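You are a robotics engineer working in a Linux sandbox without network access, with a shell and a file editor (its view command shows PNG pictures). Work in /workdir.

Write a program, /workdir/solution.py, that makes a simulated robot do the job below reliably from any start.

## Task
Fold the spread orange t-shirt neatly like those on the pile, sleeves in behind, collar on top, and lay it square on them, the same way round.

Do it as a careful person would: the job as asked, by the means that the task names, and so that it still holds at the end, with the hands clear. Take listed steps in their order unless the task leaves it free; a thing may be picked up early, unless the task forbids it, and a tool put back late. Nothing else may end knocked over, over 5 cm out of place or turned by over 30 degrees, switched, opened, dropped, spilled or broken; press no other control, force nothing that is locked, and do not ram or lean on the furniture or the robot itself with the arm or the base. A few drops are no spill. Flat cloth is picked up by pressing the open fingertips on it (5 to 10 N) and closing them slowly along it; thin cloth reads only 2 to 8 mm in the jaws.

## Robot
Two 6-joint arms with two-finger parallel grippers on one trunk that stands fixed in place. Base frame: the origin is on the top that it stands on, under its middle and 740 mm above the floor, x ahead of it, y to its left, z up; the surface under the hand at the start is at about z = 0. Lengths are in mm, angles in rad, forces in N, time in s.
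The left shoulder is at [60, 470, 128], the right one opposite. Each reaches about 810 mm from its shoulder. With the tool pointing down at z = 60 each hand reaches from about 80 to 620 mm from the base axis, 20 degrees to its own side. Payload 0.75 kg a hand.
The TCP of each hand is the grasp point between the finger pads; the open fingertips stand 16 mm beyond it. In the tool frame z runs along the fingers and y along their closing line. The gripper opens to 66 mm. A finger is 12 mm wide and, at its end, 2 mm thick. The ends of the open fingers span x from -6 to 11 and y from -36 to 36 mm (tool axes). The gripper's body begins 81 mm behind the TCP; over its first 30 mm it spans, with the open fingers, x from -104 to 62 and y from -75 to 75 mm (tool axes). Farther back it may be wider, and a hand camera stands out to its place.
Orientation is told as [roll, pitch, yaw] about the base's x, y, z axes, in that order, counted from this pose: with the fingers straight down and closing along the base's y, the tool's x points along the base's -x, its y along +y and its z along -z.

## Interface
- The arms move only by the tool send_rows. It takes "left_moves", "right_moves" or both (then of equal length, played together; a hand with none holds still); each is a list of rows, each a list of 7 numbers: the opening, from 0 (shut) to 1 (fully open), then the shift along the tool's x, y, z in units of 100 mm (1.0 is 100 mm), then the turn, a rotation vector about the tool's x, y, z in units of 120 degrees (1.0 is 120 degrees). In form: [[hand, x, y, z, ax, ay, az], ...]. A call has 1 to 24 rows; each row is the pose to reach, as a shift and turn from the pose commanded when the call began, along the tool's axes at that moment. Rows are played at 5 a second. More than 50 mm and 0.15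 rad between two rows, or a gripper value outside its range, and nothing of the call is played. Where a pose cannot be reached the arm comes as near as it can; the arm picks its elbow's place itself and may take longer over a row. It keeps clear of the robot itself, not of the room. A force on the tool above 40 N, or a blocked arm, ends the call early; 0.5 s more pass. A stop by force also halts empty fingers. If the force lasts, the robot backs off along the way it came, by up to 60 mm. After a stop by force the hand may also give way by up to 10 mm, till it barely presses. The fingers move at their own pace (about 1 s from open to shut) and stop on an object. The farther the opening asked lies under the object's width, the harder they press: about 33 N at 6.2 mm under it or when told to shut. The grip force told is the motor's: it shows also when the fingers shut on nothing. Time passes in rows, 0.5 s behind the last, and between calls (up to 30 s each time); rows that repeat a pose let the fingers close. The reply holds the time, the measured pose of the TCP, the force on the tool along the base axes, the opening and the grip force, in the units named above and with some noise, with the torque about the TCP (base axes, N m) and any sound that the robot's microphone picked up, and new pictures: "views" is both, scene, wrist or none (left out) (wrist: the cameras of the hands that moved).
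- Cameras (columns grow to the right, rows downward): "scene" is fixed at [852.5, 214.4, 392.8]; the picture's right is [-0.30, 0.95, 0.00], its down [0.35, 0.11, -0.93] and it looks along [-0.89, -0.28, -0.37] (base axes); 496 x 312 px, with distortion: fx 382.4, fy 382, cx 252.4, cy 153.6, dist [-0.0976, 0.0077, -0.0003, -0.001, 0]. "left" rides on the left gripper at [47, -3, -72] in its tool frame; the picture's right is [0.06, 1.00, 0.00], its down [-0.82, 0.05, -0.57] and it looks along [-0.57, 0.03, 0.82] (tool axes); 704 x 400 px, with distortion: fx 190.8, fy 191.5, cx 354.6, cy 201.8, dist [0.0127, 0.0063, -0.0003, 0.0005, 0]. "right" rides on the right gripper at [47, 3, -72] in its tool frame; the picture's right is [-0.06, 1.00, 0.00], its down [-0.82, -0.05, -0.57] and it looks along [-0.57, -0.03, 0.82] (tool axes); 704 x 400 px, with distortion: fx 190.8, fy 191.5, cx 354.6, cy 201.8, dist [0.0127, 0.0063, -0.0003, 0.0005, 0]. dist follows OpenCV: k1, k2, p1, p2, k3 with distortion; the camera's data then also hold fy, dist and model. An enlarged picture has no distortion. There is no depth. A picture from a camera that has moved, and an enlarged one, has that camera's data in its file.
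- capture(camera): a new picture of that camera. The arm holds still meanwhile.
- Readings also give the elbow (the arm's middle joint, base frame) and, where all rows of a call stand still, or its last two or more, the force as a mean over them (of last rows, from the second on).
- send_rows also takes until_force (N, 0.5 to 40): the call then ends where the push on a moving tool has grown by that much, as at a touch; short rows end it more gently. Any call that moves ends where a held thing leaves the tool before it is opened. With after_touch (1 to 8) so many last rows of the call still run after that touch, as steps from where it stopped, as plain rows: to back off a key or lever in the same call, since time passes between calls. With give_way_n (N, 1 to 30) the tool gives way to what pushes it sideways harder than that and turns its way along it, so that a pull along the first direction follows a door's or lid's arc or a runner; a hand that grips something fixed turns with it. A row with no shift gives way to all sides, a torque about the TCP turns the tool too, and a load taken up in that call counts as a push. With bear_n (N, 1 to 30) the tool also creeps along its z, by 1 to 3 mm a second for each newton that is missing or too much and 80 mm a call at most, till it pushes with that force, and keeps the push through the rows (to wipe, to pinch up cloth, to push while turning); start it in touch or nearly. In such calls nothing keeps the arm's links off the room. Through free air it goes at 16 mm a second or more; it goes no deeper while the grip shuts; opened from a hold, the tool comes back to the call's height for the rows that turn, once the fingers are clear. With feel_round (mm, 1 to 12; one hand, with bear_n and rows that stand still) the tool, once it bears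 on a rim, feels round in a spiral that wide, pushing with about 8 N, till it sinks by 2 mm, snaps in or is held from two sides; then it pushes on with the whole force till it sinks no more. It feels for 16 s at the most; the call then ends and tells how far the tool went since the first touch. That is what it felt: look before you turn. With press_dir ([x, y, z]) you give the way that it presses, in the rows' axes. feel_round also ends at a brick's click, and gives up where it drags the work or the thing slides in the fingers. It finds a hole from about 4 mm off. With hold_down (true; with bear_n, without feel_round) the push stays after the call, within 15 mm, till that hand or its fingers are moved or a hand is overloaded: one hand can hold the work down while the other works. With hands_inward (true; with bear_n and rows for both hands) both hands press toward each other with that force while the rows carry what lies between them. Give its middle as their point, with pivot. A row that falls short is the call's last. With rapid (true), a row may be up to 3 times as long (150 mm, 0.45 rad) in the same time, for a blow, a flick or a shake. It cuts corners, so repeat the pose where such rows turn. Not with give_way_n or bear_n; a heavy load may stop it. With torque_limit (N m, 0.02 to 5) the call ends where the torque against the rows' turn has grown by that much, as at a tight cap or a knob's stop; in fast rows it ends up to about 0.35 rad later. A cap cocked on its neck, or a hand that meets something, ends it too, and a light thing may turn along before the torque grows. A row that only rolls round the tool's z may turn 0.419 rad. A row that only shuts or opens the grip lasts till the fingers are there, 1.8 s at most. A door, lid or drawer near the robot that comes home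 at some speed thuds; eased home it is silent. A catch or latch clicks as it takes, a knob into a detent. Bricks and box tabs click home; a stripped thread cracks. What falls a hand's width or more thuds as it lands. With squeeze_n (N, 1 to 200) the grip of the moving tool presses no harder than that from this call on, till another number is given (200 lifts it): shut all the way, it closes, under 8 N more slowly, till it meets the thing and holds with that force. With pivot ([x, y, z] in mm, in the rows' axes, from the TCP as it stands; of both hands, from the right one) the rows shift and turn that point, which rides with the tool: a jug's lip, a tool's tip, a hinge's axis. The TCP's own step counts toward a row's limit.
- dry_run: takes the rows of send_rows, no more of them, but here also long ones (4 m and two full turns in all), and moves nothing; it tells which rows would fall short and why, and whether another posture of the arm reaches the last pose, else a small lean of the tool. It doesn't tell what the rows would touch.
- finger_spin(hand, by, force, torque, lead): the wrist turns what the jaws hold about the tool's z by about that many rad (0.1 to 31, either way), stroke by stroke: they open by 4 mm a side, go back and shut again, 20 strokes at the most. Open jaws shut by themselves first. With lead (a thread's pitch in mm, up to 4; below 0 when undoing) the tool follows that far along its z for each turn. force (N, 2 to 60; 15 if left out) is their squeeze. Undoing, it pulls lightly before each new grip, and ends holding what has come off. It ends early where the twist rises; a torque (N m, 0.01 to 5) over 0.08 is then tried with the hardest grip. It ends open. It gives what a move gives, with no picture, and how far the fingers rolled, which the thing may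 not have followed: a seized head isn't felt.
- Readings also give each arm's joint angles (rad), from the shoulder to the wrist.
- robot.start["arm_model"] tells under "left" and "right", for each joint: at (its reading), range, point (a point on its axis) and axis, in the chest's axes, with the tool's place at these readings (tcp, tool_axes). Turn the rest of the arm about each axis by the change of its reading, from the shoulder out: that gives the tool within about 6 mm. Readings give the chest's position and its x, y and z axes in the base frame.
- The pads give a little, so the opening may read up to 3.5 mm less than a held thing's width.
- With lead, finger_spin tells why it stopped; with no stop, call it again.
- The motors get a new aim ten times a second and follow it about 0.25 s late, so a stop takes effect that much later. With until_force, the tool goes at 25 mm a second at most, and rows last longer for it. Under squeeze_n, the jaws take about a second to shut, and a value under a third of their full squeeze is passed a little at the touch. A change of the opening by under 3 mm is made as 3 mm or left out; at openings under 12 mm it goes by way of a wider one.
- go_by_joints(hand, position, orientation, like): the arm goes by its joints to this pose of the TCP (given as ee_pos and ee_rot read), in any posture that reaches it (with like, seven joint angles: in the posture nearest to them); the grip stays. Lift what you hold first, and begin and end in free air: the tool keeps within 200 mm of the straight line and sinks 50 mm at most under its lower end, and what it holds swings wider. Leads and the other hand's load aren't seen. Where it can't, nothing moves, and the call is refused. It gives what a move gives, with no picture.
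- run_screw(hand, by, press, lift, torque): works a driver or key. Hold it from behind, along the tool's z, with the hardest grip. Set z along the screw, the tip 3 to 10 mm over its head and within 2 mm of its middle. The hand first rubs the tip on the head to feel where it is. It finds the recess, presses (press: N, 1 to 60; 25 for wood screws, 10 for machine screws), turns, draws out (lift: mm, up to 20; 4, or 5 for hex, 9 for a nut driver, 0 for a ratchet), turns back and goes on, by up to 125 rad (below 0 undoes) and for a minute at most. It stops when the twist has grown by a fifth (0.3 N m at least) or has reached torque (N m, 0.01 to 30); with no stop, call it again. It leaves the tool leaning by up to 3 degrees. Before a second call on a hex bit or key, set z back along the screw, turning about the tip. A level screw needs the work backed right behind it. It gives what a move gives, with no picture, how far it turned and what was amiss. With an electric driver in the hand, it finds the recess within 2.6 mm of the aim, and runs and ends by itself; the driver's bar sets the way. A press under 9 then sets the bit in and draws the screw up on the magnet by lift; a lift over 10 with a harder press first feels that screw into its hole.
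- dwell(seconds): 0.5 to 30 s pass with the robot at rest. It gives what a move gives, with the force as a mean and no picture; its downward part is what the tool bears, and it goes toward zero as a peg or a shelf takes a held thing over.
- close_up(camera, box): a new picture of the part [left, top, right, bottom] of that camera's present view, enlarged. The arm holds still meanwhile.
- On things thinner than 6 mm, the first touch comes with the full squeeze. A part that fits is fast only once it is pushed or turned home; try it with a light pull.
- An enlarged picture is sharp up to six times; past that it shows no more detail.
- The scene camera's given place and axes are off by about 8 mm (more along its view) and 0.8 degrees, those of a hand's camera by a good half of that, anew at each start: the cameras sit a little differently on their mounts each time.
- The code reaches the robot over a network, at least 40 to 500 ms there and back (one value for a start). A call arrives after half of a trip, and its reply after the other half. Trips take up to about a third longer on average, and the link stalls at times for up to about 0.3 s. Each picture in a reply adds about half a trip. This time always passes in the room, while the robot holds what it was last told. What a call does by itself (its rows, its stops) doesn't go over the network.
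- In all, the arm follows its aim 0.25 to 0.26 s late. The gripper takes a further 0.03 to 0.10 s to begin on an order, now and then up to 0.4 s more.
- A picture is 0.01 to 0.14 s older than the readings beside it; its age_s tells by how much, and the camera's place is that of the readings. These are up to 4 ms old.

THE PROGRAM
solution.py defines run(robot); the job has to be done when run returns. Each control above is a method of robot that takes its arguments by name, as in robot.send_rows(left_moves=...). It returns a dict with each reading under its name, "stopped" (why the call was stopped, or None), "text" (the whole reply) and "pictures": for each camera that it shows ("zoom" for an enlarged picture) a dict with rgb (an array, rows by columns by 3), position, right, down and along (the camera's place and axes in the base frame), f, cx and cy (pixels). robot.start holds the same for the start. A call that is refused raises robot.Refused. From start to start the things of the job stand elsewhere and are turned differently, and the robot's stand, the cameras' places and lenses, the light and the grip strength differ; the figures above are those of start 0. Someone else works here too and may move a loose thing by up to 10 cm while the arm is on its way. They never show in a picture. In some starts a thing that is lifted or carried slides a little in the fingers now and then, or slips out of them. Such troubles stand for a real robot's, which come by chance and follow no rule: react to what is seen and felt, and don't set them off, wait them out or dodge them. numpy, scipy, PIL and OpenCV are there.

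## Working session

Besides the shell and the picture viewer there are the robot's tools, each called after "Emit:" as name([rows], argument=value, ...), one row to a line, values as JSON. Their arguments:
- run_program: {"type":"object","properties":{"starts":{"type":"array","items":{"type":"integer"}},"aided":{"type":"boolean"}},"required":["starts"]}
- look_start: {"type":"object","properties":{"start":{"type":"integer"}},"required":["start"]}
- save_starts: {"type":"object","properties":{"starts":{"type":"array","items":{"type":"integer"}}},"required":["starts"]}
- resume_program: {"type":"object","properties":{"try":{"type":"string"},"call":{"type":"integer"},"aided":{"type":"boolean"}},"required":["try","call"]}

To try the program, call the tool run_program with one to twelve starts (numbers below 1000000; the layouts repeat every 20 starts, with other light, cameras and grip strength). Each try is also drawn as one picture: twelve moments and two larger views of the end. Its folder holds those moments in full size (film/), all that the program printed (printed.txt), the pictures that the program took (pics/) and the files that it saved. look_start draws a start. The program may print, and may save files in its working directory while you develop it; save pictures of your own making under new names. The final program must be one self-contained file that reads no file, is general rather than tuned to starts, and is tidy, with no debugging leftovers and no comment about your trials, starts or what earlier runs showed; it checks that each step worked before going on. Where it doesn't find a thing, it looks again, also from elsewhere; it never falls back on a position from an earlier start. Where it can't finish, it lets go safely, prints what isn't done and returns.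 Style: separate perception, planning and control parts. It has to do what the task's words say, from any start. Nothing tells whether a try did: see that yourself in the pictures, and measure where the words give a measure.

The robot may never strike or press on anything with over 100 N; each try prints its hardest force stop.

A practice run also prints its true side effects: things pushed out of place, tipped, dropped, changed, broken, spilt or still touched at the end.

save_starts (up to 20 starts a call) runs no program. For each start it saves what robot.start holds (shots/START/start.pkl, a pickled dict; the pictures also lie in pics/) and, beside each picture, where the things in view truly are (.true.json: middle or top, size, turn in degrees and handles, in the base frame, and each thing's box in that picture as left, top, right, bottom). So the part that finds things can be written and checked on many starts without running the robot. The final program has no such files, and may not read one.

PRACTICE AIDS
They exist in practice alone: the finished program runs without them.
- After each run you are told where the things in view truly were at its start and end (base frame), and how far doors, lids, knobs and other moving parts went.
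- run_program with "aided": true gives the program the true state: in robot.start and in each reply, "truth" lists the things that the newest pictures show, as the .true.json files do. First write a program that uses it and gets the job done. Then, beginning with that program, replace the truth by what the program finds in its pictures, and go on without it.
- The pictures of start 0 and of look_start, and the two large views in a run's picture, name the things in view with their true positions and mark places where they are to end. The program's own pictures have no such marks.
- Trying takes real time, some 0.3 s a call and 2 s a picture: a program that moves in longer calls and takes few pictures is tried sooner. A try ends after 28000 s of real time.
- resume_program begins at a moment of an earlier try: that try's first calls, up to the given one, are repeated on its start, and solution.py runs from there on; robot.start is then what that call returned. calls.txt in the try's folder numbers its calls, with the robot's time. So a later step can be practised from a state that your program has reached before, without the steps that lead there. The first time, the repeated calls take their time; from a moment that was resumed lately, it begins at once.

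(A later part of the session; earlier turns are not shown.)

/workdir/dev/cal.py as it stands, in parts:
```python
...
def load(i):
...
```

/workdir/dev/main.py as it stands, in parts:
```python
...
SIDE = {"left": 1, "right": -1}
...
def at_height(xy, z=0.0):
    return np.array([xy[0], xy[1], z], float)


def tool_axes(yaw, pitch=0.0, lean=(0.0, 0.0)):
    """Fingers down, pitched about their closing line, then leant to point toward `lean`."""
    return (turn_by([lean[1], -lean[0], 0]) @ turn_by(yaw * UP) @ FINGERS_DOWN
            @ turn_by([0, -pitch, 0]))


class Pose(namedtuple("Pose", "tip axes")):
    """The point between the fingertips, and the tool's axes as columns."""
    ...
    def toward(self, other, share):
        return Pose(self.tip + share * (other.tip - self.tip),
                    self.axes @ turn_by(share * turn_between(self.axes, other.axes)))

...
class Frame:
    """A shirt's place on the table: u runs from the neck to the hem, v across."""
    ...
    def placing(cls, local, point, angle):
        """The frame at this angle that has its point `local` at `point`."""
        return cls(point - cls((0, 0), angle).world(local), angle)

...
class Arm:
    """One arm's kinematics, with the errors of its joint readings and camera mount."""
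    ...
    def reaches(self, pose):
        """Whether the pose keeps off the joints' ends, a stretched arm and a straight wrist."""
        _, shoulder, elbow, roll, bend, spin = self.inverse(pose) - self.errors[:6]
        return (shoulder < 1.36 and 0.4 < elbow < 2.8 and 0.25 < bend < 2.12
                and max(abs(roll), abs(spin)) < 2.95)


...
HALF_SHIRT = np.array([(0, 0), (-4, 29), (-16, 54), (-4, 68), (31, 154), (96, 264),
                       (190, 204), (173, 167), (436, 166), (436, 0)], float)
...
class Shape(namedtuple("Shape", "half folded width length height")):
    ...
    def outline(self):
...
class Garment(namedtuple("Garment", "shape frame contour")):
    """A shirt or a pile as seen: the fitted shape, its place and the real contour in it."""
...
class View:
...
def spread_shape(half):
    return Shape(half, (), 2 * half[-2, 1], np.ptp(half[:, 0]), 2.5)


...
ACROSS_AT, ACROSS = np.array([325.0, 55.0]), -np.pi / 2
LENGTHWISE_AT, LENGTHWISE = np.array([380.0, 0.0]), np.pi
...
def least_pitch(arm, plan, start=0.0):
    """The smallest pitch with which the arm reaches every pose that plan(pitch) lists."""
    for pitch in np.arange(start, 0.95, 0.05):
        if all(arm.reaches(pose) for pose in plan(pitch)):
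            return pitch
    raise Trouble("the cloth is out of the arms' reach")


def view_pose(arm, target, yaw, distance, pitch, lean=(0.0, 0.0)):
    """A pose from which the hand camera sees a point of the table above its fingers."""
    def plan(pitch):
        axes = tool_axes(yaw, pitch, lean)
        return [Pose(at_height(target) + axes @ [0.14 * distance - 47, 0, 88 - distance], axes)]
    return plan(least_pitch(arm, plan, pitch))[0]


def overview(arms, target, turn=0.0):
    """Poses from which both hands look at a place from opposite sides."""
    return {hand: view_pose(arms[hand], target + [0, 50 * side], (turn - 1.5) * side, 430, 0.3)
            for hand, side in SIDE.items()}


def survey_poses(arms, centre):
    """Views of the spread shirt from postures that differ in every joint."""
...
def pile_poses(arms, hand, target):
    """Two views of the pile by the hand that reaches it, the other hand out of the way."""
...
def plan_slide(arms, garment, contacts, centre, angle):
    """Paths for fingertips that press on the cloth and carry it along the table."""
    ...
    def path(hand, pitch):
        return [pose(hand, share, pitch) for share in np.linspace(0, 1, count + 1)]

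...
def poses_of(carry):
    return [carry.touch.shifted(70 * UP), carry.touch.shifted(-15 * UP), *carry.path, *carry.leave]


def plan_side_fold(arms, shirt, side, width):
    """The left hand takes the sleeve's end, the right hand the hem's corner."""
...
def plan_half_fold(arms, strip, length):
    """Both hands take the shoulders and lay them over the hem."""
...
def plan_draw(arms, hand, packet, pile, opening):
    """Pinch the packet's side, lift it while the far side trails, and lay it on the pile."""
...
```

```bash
                lift = 0.3 * self.shirt.shape.height * UP
                self.hands.follow({hand: [p.shifted(lift) for p in path[:1] * 3 + path] for hand, path in paths.items()},
                                  press=4.5)
                self.hands.rise(paths)
                frame = Frame.placing(self.shirt.shape.middle, centre,
                                      frame.angle + np.clip(wrap(angle - frame.angle), -1.8, 1.8))
            self.look_at_shirt(frame=frame)

    def pinch(self, carries, opening, force):
        """Press on the cloth and shut the fingers along it; tell whether every hand has it."""
        if not self.come_down({hand: carry.touch for hand, carry in carries.items()}, opening):
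            return False
        lift = 0.3 * self.shirt.shape.height * UP
        shares = np.r_[np.zeros(5), np.linspace(0, 1, 7), 1]
        self.hands.follow({hand: [carry.touch.toward(carry.shut, s).shifted(lift) for s in shares]
                           for hand, carry in carries.items()}, opening * (1 - shares), press=force)
        if all(self.hands.holds(hand) for hand in carries):
            return True
        self.hands.let_go()
        return False

    def carry(self, carries, press=None):
        self.hands.follow({hand: carry.path[:5] for hand, carry in carries.items()})
        self.hands.follow({hand: carry.path[5:] for hand, carry in carries.items()})
        if press:
            self.hands.follow({hand: carry.path[-1:] * 3 for hand, carry in carries.items()}, press=press)
        paths = {hand: carry.path[-1:] * 3 + carry.leave for hand, carry in carries.items()}
        self.hands.follow(paths, [32] * 10)

    def fold_side(self, side):
        width = self.pile.shape.width
        for _ in range(3):
            carries = plan_side_fold(self.arms, self.shirt, side, width)
            if self.pinch(carries, SIDE_FOLD.opening, SIDE_FOLD.force):
                self.carry(carries)
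                shape = self.shirt.shape
                self.look_at_shirt(shape._replace(folded=shape.folded + (side,), width=width, height=shape.height + 3))
                return
            self.look_at_shirt()
        raise Trouble("the side could not be picked up")

    # ---- steps

    def turn_across(self):
        _, _, width, length, _ = self.shirt.shape
        contacts = {"left": np.array([0.29 * length, 0.36 * width]), "right": np.array([0.62 * length, -0.36 * width])}
        self.slide(contacts, ACROSS_AT, ACROSS, 20, 0.1, FULL_OPENING)

    def fold_near_side(self):
        self.fold_side(-1)

    def fold_far_side(self):
        self.fold_side(1)

    def turn_lengthwise(self):
        _, _, width, length, _ = self.shirt.shape
        contacts = {"left": np.array([0.22 * length, -0.27 * width]), "right": np.array([0.78 * length, 0.27 * width])}
        self.slide(contacts, LENGTHWISE_AT, LENGTHWISE, 20, 0.08, 53)

    def fold_in_half(self):
        length = self.pile.shape.length - 3
        for _ in range(3):
            carries = plan_half_fold(self.arms, self.shirt, length)
            if self.pinch(carries, HALF_FOLD.opening, HALF_FOLD.force):
                self.carry(carries)
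                shape, frame, _ = self.shirt
                neck = frame.world((2 * (shape.top + length) + ROLL, 0))
                self.look_at_shirt(shape._replace(length=length, height=16.0), Frame(neck, frame.angle + np.pi))
                return
            self.look_at_shirt()
        raise Trouble("the shoulders could not be picked up")

    def bring_alongside(self):
        self.look_at_pile()
        beside = self.pile.centre + open_side(self.pile) * ((self.pile.shape.width + self.shirt.shape.width) / 2 + PILE_GAP)
        self.slide({self.pile_hand: self.shirt.shape.middle}, beside, self.pile.frame.angle, 14, 0.06, FULL_OPENING)

    def lay_on_pile(self):
        for _ in range(3):
            carries = plan_draw(self.arms, self.pile_hand, self.shirt, self.pile, 53)
            if self.pinch(carries, 53, 8):
                self.carry(carries, press=3)
                shape = self.pile.shape
                self.stack = measure(self.views_of_pile(), shape._replace(height=shape.height + 16), self.pile.frame, (20, 20, 20))
                return
            self.look_at_shirt()
        raise Trouble("the folded shirt could not be picked up")


STEPS = ["survey", "find_pile", "turn_across", "fold_near_side", "fold_far_side", "turn_lengthwise", "fold_in_half",
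         "bring_alongside", "lay_on_pile"]


def run(robot):
    job = Job(robot)
    try:
        for step in STEPS:
            getattr(job, step)()
    except (Trouble, robot.Refused) as trouble:
        job.hands.let_go()
        print(f"Not done: {trouble}.")
E
cat > dev/hook.py <<'E'


# ---------------------------------------------------------------- development hook
import pickle, time, traceback
_LOG = []; _TR = {}; _DUMP = []; _SC = {}
def _p(*a): _LOG.append(' '.join(str(np.round(x, 1).tolist()) if isinstance(x, (np.ndarray, float, np.floating)) else str(x) for x in a))
def _note(r):
    for t in r.get('truth') or []:
        if t['name'] == 'orange t-shirt': _TR['shirt'] = t
        elif 'folded' in t['name'] and t['centre'][2] > 20: _TR['pile'] = t
def _desc(g): return f"c {np.round(g.centre,1)} neck {np.round(g.frame.origin,1)} a {np.degrees(wrap(g.frame.angle)):.1f} WLH {np.round(g.shape[2:],1)} misfit {g.misfit():.1f} ext {np.round(g.contour.min(0))} {np.round(g.contour.max(0))}"
def _truth():
    t = _TR.get('shirt', {})
    _p('   TRUTH', {k: np.round(v).astype(int).tolist() for k, v in t.items() if k in ('corners', 'own_corners', 'neck', 'top_z')}, 'pile', _TR.get('pile', {}).get('centre'), _TR.get('pile', {}).get('yaw'))
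def _wrapm(cls, name, after):
    f = getattr(cls, name)
    def g(self, *a, **k):
        try: return f(self, *a, **k)
        finally: after(self, *a, **k)
    setattr(cls, name, g)
def _sent(H, rows, o):
    r = H.reply; _note(r)
    for h in rows[0]:
        m = H.arms[h].forward(H.joints[h]); s = H.reading(h)
        _p(f"  {r['t']:.1f}", h[0], len(rows), 'P' if 'bear_n' in o else '-', H.pose(h).tip, 'err', s.tip - m.tip, 'F', r[h + '_force'], 'gap', r[h + '_finger_gap'], r['stopped'] or '')
    for l in r['text'].split('\n'):
        if not l.startswith(('t:', 'left_', 'right_', 'chest', 'left joints', 'right joints', 'truth')): _p('   >>', l[:300])
_wrapm(Hands, '_send', _sent)
def _wrapf(name, show):
    f = globals()[name]
    def g(*a, **k):
        t = time.process_time(); r = f(*a, **k); _p(name, show(r), 'cpu', time.process_time() - t); return r
    globals()[name] = g
_wrapf('search', lambda r: f"{np.round(r[0].origin)} {r[0].angle:.2f} score {r[1]:.2f}")
_wrapf('measure', _desc)
_wrapf('still_there', str)
_wrapf('calibrate', lambda r: f"{np.round(r[0].half).astype(int).tolist()} {np.round(r[1].origin,1)} {np.degrees(r[1].angle):.1f} agree {np.round(r[2],2).tolist()}")
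def _zoom(robot, c, r=200):
    p = _SC; R = np.array([p['right'], p['down'], p['along']]); q = (np.array([[c[0] + x, c[1] + y, z] for x in (-r, r) for y in (-r, r) for z in (0, 70)]) - p['position']) @ R.T
    uv = q[:, :2] / q[:, 2:] * p['f'] + [p['cx'], p['cy']]; a = np.clip(uv.min(0), 0, [470, 290]); b = np.clip(uv.max(0), a + 20, [495, 311])
    _note(robot.close_up(camera='scene', box=[int(a[0]), int(a[1]), int(b[0]), int(b[1])]))
def _state(job): return dict(err={h: a.errors.tolist() for h, a in job.arms.items()}, **{k: g and (g.shape.half.tolist(), *g.shape[1:2], *map(float, g.shape[2:]), g.frame.origin.tolist(), float(g.frame.angle)) for k, g in (('shirt', job.shirt), ('pile', job.pile))})
def run(robot):
    try:
        if 'STATE' in CFG: robot.start.setdefault('arm_model', CFG['AM'])
        _note(robot.start)
        _SC.update(robot.start.get('pictures', {}).get('scene') or robot.capture(camera='scene')['pictures']['scene'])
        job = Job(robot)
        if 'STATE' in CFG:
            s = CFG['STATE']
            for h in SIDE: job.arms[h].errors = np.array(s['err'][h])
            for k in ('shirt', 'pile'):
                sh = Shape(np.array(s[k][0]), *s[k][1:5]); setattr(job, k, Garment(sh, Frame(*s[k][5:]), sh.outline()))
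            job.look_at_shirt()
        if 'pre' in CFG: CFG['pre'](job)
        for step in STEPS[CFG.get('first', 0):CFG.get('last')]:
            _p('==', step); getattr(job, step)()
            if CFG.get('zoom', 1) and step not in STEPS[:3]: _zoom(robot, (job.pile if step == STEPS[-1] else job.shirt).centre, 200 if job.shirt.shape.length > 300 else 125)
            _truth(); _DUMP.append((step, job.hands.reply['t'], _state(job), dict(_TR)))
    except Exception:
        _p(traceback.format_exc()); print(traceback.format_exc()[-200:])
    finally:
        open('log.txt', 'w').write('\n'.join(_LOG) + '\n'); pickle.dump(_DUMP, open('dump.pkl', 'wb'))
E
cat > dev/build.sh <<'E'
(cat dev/main.py dev/hook.py; echo "CFG=dict($1)") > solution.py; python3 -c "import ast;ast.parse(open('solution.py').read())"
E
bash dev/build.sh last=2; rm -f log.pkl; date
```

```text
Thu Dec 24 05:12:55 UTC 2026
```

Emit:
run_program(starts=[2,6], aided=true)

```text
start 2: the program ran to its end; ended at 4 s after 1 calls; force stops 0; side effects: none; picture: runs/017_start2/film.png
truly, at the start (base frame, mm): orange t-shirt middle [356.0, 129.0, 2.0], its own corners (two of the hem, then the upper outer ends) [[594.0, 286.0, 2.0], [580.0, -47.0, 2.0], [231.0, -118.0, 3.0], [252.0, 386.0, 3.0]], the middle of its top edge [153.0, 138.0, 2.0], 100% lying open; folded orange t-shirt middle [437.0, -297.0, 31.0], turned 91.0 degrees; folded orange t-shirt middle [439.0, -300.0, 10.0], turned 89.0 degrees
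truly, at the end (base frame, mm): orange t-shirt middle [356.0, 129.0, 2.0], its own corners (two of the hem, then the upper outer ends) [[594.0, 286.0, 2.0], [580.0, -47.0, 2.0], [231.0, -118.0, 3.0], [252.0, 386.0, 3.0]], the middle of its top edge [153.0, 138.0, 2.0], 100% lying open; folded orange t-shirt middle [437.0, -297.0, 31.0], turned 91.0 degrees; folded orange t-shirt middle [439.0, -300.0, 10.0], turned 89.0 degrees
          ~~~~~~~~~~~^^^^^^^^^^^^^^^^^^
  File "solution.py", line 397, in least_pitch
    raise Trouble("the cloth is out of the arms' reach")
<run_path>.Trouble: the cloth is out of the arms' reach

start 6: the program ran to its end; ended at 4 s after 1 calls; force stops 0; side effects: none; picture: runs/017_start6/film.png
truly, at the start (base frame, mm): orange t-shirt middle [390.0, 55.0, 2.0], its own corners (two of the hem, then the upper outer ends) [[623.0, 219.0, 2.0], [619.0, -114.0, 2.0], [272.0, -196.0, 3.0], [278.0, 309.0, 3.0]], the middle of its top edge [187.0, 58.0, 2.0], 100% lying open; folded orange t-shirt middle [437.0, -347.0, 31.0], turned 91.0 degrees; folded orange t-shirt middle [439.0, -350.0, 10.0], turned 89.0 degrees
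truly, at the end (base frame, mm): orange t-shirt middle [390.0, 55.0, 2.0], its own corners (two of the hem, then the upper outer ends) [[623.0, 219.0, 2.0], [619.0, -114.0, 2.0], [272.0, -196.0, 3.0], [278.0, 309.0, 3.0]], the middle of its top edge [187.0, 58.0, 2.0], 100% lying open; folded orange t-shirt middle [437.0, -347.0, 31.0], turned 91.0 degrees; folded orange t-shirt middle [439.0, -350.0, 10.0], turned 89.0 degrees
          ~~~~~~~~~~~^^^^^^^^^^^^^^^^^^
  File "solution.py", line 397, in least_pitch
    raise Trouble("the cloth is out of the arms' reach")
<run_path>.Trouble: the cloth is out of the arms' reach
```

```bash
cd /workdir; cut -c1-330 runs/017_start2/log.txt; grep -v '^  [0-9]' runs/017_start6/log.txt | cut -c1-330
```

```text
== survey
  3.6 l 15 - [342.0, 223.4, 322.8] err [-1.6, 0.3, 2.5] F [-1.5, 1.7, -2.3] gap 2.9 
  3.6 r 15 - [342.0, -103.4, 322.8] err [-0.8, -1.1, 1.5] F [-1.9, -1.2, -1.6] gap 2.2 
search [150. 134.] -0.04 score 0.66 cpu 0.2
Traceback (most recent call last):
  File "solution.py", line 892, in run
    _p('==', step); getattr(job, step)()
                    ~~~~~~~~~~~~~~~~~~^^
  File "solution.py", line 663, in survey
    for poses in survey_poses(self.arms, frame.world(guess.middle)):
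                 ~~~~~~~~~~~~^^^^^^^^^^^^^^^^^^^^^^^^^^^^^^^^^^^^^^
  File "solution.py", line 419, in survey_poses
    return [{hand: view_pose(arms[hand], centre + [x, y * side], -yaw * side, distance, pitch, (lean, 0))
                   ~~~~~~~~~^^^^^^^^^^^^^^^^^^^^^^^^^^^^^^^^^^^^^^^^^^^^^^^^^^^^^^^^^^^^^^^^^^^^^^^^^^^^^
  File "solution.py", line 405, in view_pose
    return plan(least_pitch(arm, plan, pitch))[0]
                ~~~~~~~~~~~^^^^^^^^^^^^^^^^^^
  File "solution.py", line 397, in least_pitch
    raise Trouble("the cloth is out of the arms' reach")
<run_path>.Trouble: the cloth is out of the arms' reach

== survey
search [165.  59.] -0.04 score 0.48 cpu 0.2
Traceback (most recent call last):
  File "solution.py", line 892, in run
    _p('==', step); getattr(job, step)()
                    ~~~~~~~~~~~~~~~~~~^^
  File "solution.py", line 663, in survey
    for poses in survey_poses(self.arms, frame.world(guess.middle)):
                 ~~~~~~~~~~~~^^^^^^^^^^^^^^^^^^^^^^^^^^^^^^^^^^^^^^
  File "solution.py", line 419, in survey_poses
    return [{hand: view_pose(arms[hand], centre + [x, y * side], -yaw * side, distance, pitch, (lean, 0))
                   ~~~~~~~~~^^^^^^^^^^^^^^^^^^^^^^^^^^^^^^^^^^^^^^^^^^^^^^^^^^^^^^^^^^^^^^^^^^^^^^^^^^^^^
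  File "solution.py", line 405, in view_pose
    return plan(least_pitch(arm, plan, pitch))[0]
                ~~~~~~~~~~~^^^^^^^^^^^^^^^^^^
  File "solution.py", line 397, in least_pitch
    raise Trouble("the cloth is out of the arms' reach")
<run_path>.Trouble: the cloth is out of the arms' reach
```

```bash
cd /workdir; python3 - <<'E'
s=open('dev/main.py').read()
s=s.replace('''    def plan(pitch):
        axes = tool_axes(yaw, pitch, lean)
        return [Pose(at_height(target) + axes @ [0.14 * distance - 47, 0, 88 - distance], axes)]
    return plan(least_pitch(arm, plan, pitch))[0]
''','''    outward = (target - arm.shoulder[:2]) / np.linalg.norm(target - arm.shoulder[:2])

    def plan(tilt):
        axes = tool_axes(yaw, pitch, lean + tilt * outward)
        return [Pose(at_height(target) + axes @ [0.14 * distance - 47, 0, 88 - distance], axes)]
    return plan(least_pitch(arm, plan))[0]
''').replace('least_pitch','least_tilt').replace('''    """The smallest pitch with which the arm reaches every pose that plan(pitch) lists."""
    for pitch in np.arange(start, 0.95, 0.05):
        if all(arm.reaches(pose) for pose in plan(pitch)):
            return pitch''','''    """The smallest tilt with which the arm reaches every pose that plan(tilt) lists."""
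    for tilt in np.arange(start, 0.95, 0.05):
        if all(arm.reaches(pose) for pose in plan(tilt)):
            return tilt''')
open('dev/main.py','w').write(s)
E
cat > dev/plantest.py <<'E'
import sys,pickle,json; sys.path.insert(0,'dev')
import main; from main import *
np.set_printoptions(precision=2,suppress=True,linewidth=200)
s=pickle.load(open('shots/0/start.pkl','rb')); arms={h:Arm(s['arm_model'][h],np.array(s['chest position'])) for h in SIDE}
T=[]; lt=main.least_tilt
def least(*a):
    try: r=lt(*a)
    except Trouble: r=9.
    T.append(round(float(r),2)); return r
main.least_tilt=least
B=np.array([[x,y,z] for x in np.linspace(-104,62,6) for y in np.linspace(-1,1,5)*(75 if x>-45 else 30) for z in(-97,-127,-160)]+[[0,y,z] for y in(-30,30) for z in(0,-50,-200)])
def clear(a,b): return np.linalg.norm((a.tip+B@a.axes.T)[:,None]-(b.tip+B@b.axes.T),axis=2).min()
def seq(P):
    return [int(min(clear(a['left'].toward(b['left'],f),a['right'].toward(b['right'],f)) for f in np.linspace(0.1,1,8))) for a,b in zip(P,P[1:])]
def show(n,*a): print(n,*a,'tilt',T[:]); T.clear()
sh=spread_shape(HALF_SHIRT)
def G(sh,c,a):
    o=sh.outline(); o=np.vstack([np.linspace(p,q,40) for p,q in zip(o,np.roll(o,-1,0))]); return Garment(sh,Frame.placing(sh.middle,np.array(c,float),a),o)
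def sl(name,g,con,c,a):
    p=plan_slide(arms,g,con,np.array(c,float),a); show(name,min(seq([overview(arms,g.centre)]+[dict(zip(p,q)) for q in zip(*p.values())]+[overview(arms,np.array(c,float))])) if len(con)>1 else '')
def fo(name,g,C): show(name,min(seq([overview(arms,g.centre)]+[dict(zip(C,q)) for q in zip(*[poses_of(c) for c in C.values()])]+[overview(arms,g.centre)])))
if __name__=='__main__':
  for c in((397,55),(358,167),(338,110),(392,120)):
    c=np.array(c,float); P=[overview(arms,np.array([350,60.]))]+survey_poses(arms,c); show(c,seq(P))
    sl('across',G(sh,c,.1),{'left':np.array([130,120.]),'right':np.array([280,-120.])},ACROSS_AT,ACROSS)
  for d in((0,0,0),(15,15,.08),(15,-15,-.08),(-15,15,.08),(-15,-15,-.08)):
    g=G(sh,ACROSS_AT+d[:2],ACROSS+d[2])
    for side in(-1,1): fo(f'side {side}',g,plan_side_fold(arms,g,side,189))
    g=G(sh._replace(folded=(-1,1),width=189),LENGTHWISE_AT+d[:2],LENGTHWISE+d[2]); fo('half',g,plan_half_fold(arms,g,226))
  sl('len',G(g.shape,ACROSS_AT,ACROSS),{'left':np.array([100,-50.]),'right':np.array([350,50.])},LENGTHWISE_AT,LENGTHWISE)
  for c in((437,-297),(437,-347),(500,-297),(360,-297)):
    pile=G(g.shape._replace(length=229,height=42),c,0); P=pile_poses(arms,'right',pile.centre); show('pile',[p['right'].tip for p in P])
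    k=G(pile.shape,pile.centre+[0,244],0); plan_draw(arms,'right',k,pile,53); o=overview(arms,k.centre); show('draw',clear(*o.values()))
  o=overview(arms,np.array([250,0.])); show('packet',clear(*o.values()),[p.tip for p in o.values()])
E
python3 dev/plantest.py
```

```text
[397.  55.] [43, 57, 141, 162, 162, 200] tilt [0.0, 0.0, 0.0, 0.0, 0.0, 0.1, 0.0, 0.0, 0.15, 0.25, 0.0, 0.0, 0.0, 0.05]
across 97 tilt [0.0, 0.15, 0.0, 0.05, 0.0, 0.0]
[358. 167.] [56, 73, 175, 184, 180, 222] tilt [0.0, 0.0, 0.0, 0.05, 0.0, 0.2, 0.0, 0.0, 0.0, 0.35, 0.0, 0.0, 0.0, 0.1]
across 132 tilt [0.0, 0.45, 0.0, 0.1, 0.0, 0.0]
[338. 110.] [43, 57, 143, 157, 157, 201] tilt [0.0, 0.0, 0.0, 0.0, 0.0, 0.1, 0.0, 0.0, 0.0, 0.25, 0.0, 0.0, 0.0, 0.05]
across 97 tilt [0.0, 0.15, 0.0, 0.05, 0.0, 0.0]
[392. 120.] [43, 60, 173, 180, 177, 220] tilt [0.0, 0.0, 0.0, 0.0, 0.0, 0.2, 0.0, 0.0, 0.05, 0.35, 0.0, 0.0, 0.0, 0.1]
across 127 tilt [0.0, 0.4, 0.0, 0.1, 0.0, 0.0]
side -1 111 tilt [0.1, 0.0, 0.0, 0.0, 0.0, 0.0]
side 1 133 tilt [0.2, 0.0, 0.0, 0.0, 0.0, 0.0]
half 55 tilt [0.5, 0.5, 0.0, 0.0, 0.0, 0.0]
side -1 111 tilt [0.0, 0.1, 0.0, 0.0, 0.0, 0.0]
side 1 100 tilt [0.05, 0.05, 0.0, 0.0, 0.0, 0.0]
half 111 tilt [0.5, 9.0, 0.0, 0.0, 0.0, 0.0]
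side -1 144 tilt [0.25, 0.0, 0.0, 0.0, 0.0, 0.0]
side 1 181 tilt [9.0, 0.0, 0.0, 0.0, 0.0, 0.0]
half 111 tilt [9.0, 0.5, 0.0, 0.0, 0.0, 0.0]
side -1 89 tilt [0.0, 0.0, 0.0, 0.0, 0.0, 0.0]
side 1 89 tilt [0.0, 0.0, 0.0, 0.0, 0.0, 0.0]
half 111 tilt [0.5, 9.0, 0.0, 0.0, 0.0, 0.0]
side -1 121 tilt [0.15, 0.0, 0.0, 0.0, 0.0, 0.0]
side 1 156 tilt [0.3, 0.0, 0.0, 0.0, 0.0, 0.0]
half 111 tilt [9.0, 0.5, 0.0, 0.0, 0.0, 0.0]
len 89 tilt [0.2, 0.0, 0.0, 0.0, 0.0, 0.0]
pile [array([ 349.4 , -297.  ,  351.61]), array([ 408.72, -259.37,  308.56])] tilt [0.0, 0.0]
draw 199.41578310599002 tilt [0.0, 0.05, 0.0]
pile [array([ 349.4 , -347.  ,  351.61]), array([ 408.72, -309.37,  308.56])] tilt [0.0, 0.0]
draw 218.91522068659108 tilt [0.0, 0.1, 0.0]
pile [array([ 412.4 , -297.  ,  351.61]), array([ 457.35, -265.02,  307.54])] tilt [0.0, 0.05]
draw 245.7838400518844 tilt [0.05, 0.15, 0.05]
pile [array([ 272.4 , -297.  ,  351.61]), array([ 331.72, -259.37,  308.56])] tilt [0.0, 0.0]
draw 181.5180277958985 tilt [0.0, 0.0, 0.0]
packet 181.5180277958985 [array([241.96, 163.39, 322.82]), array([ 241.96, -163.39,  322.82])] tilt [0.0, 0.0]
```

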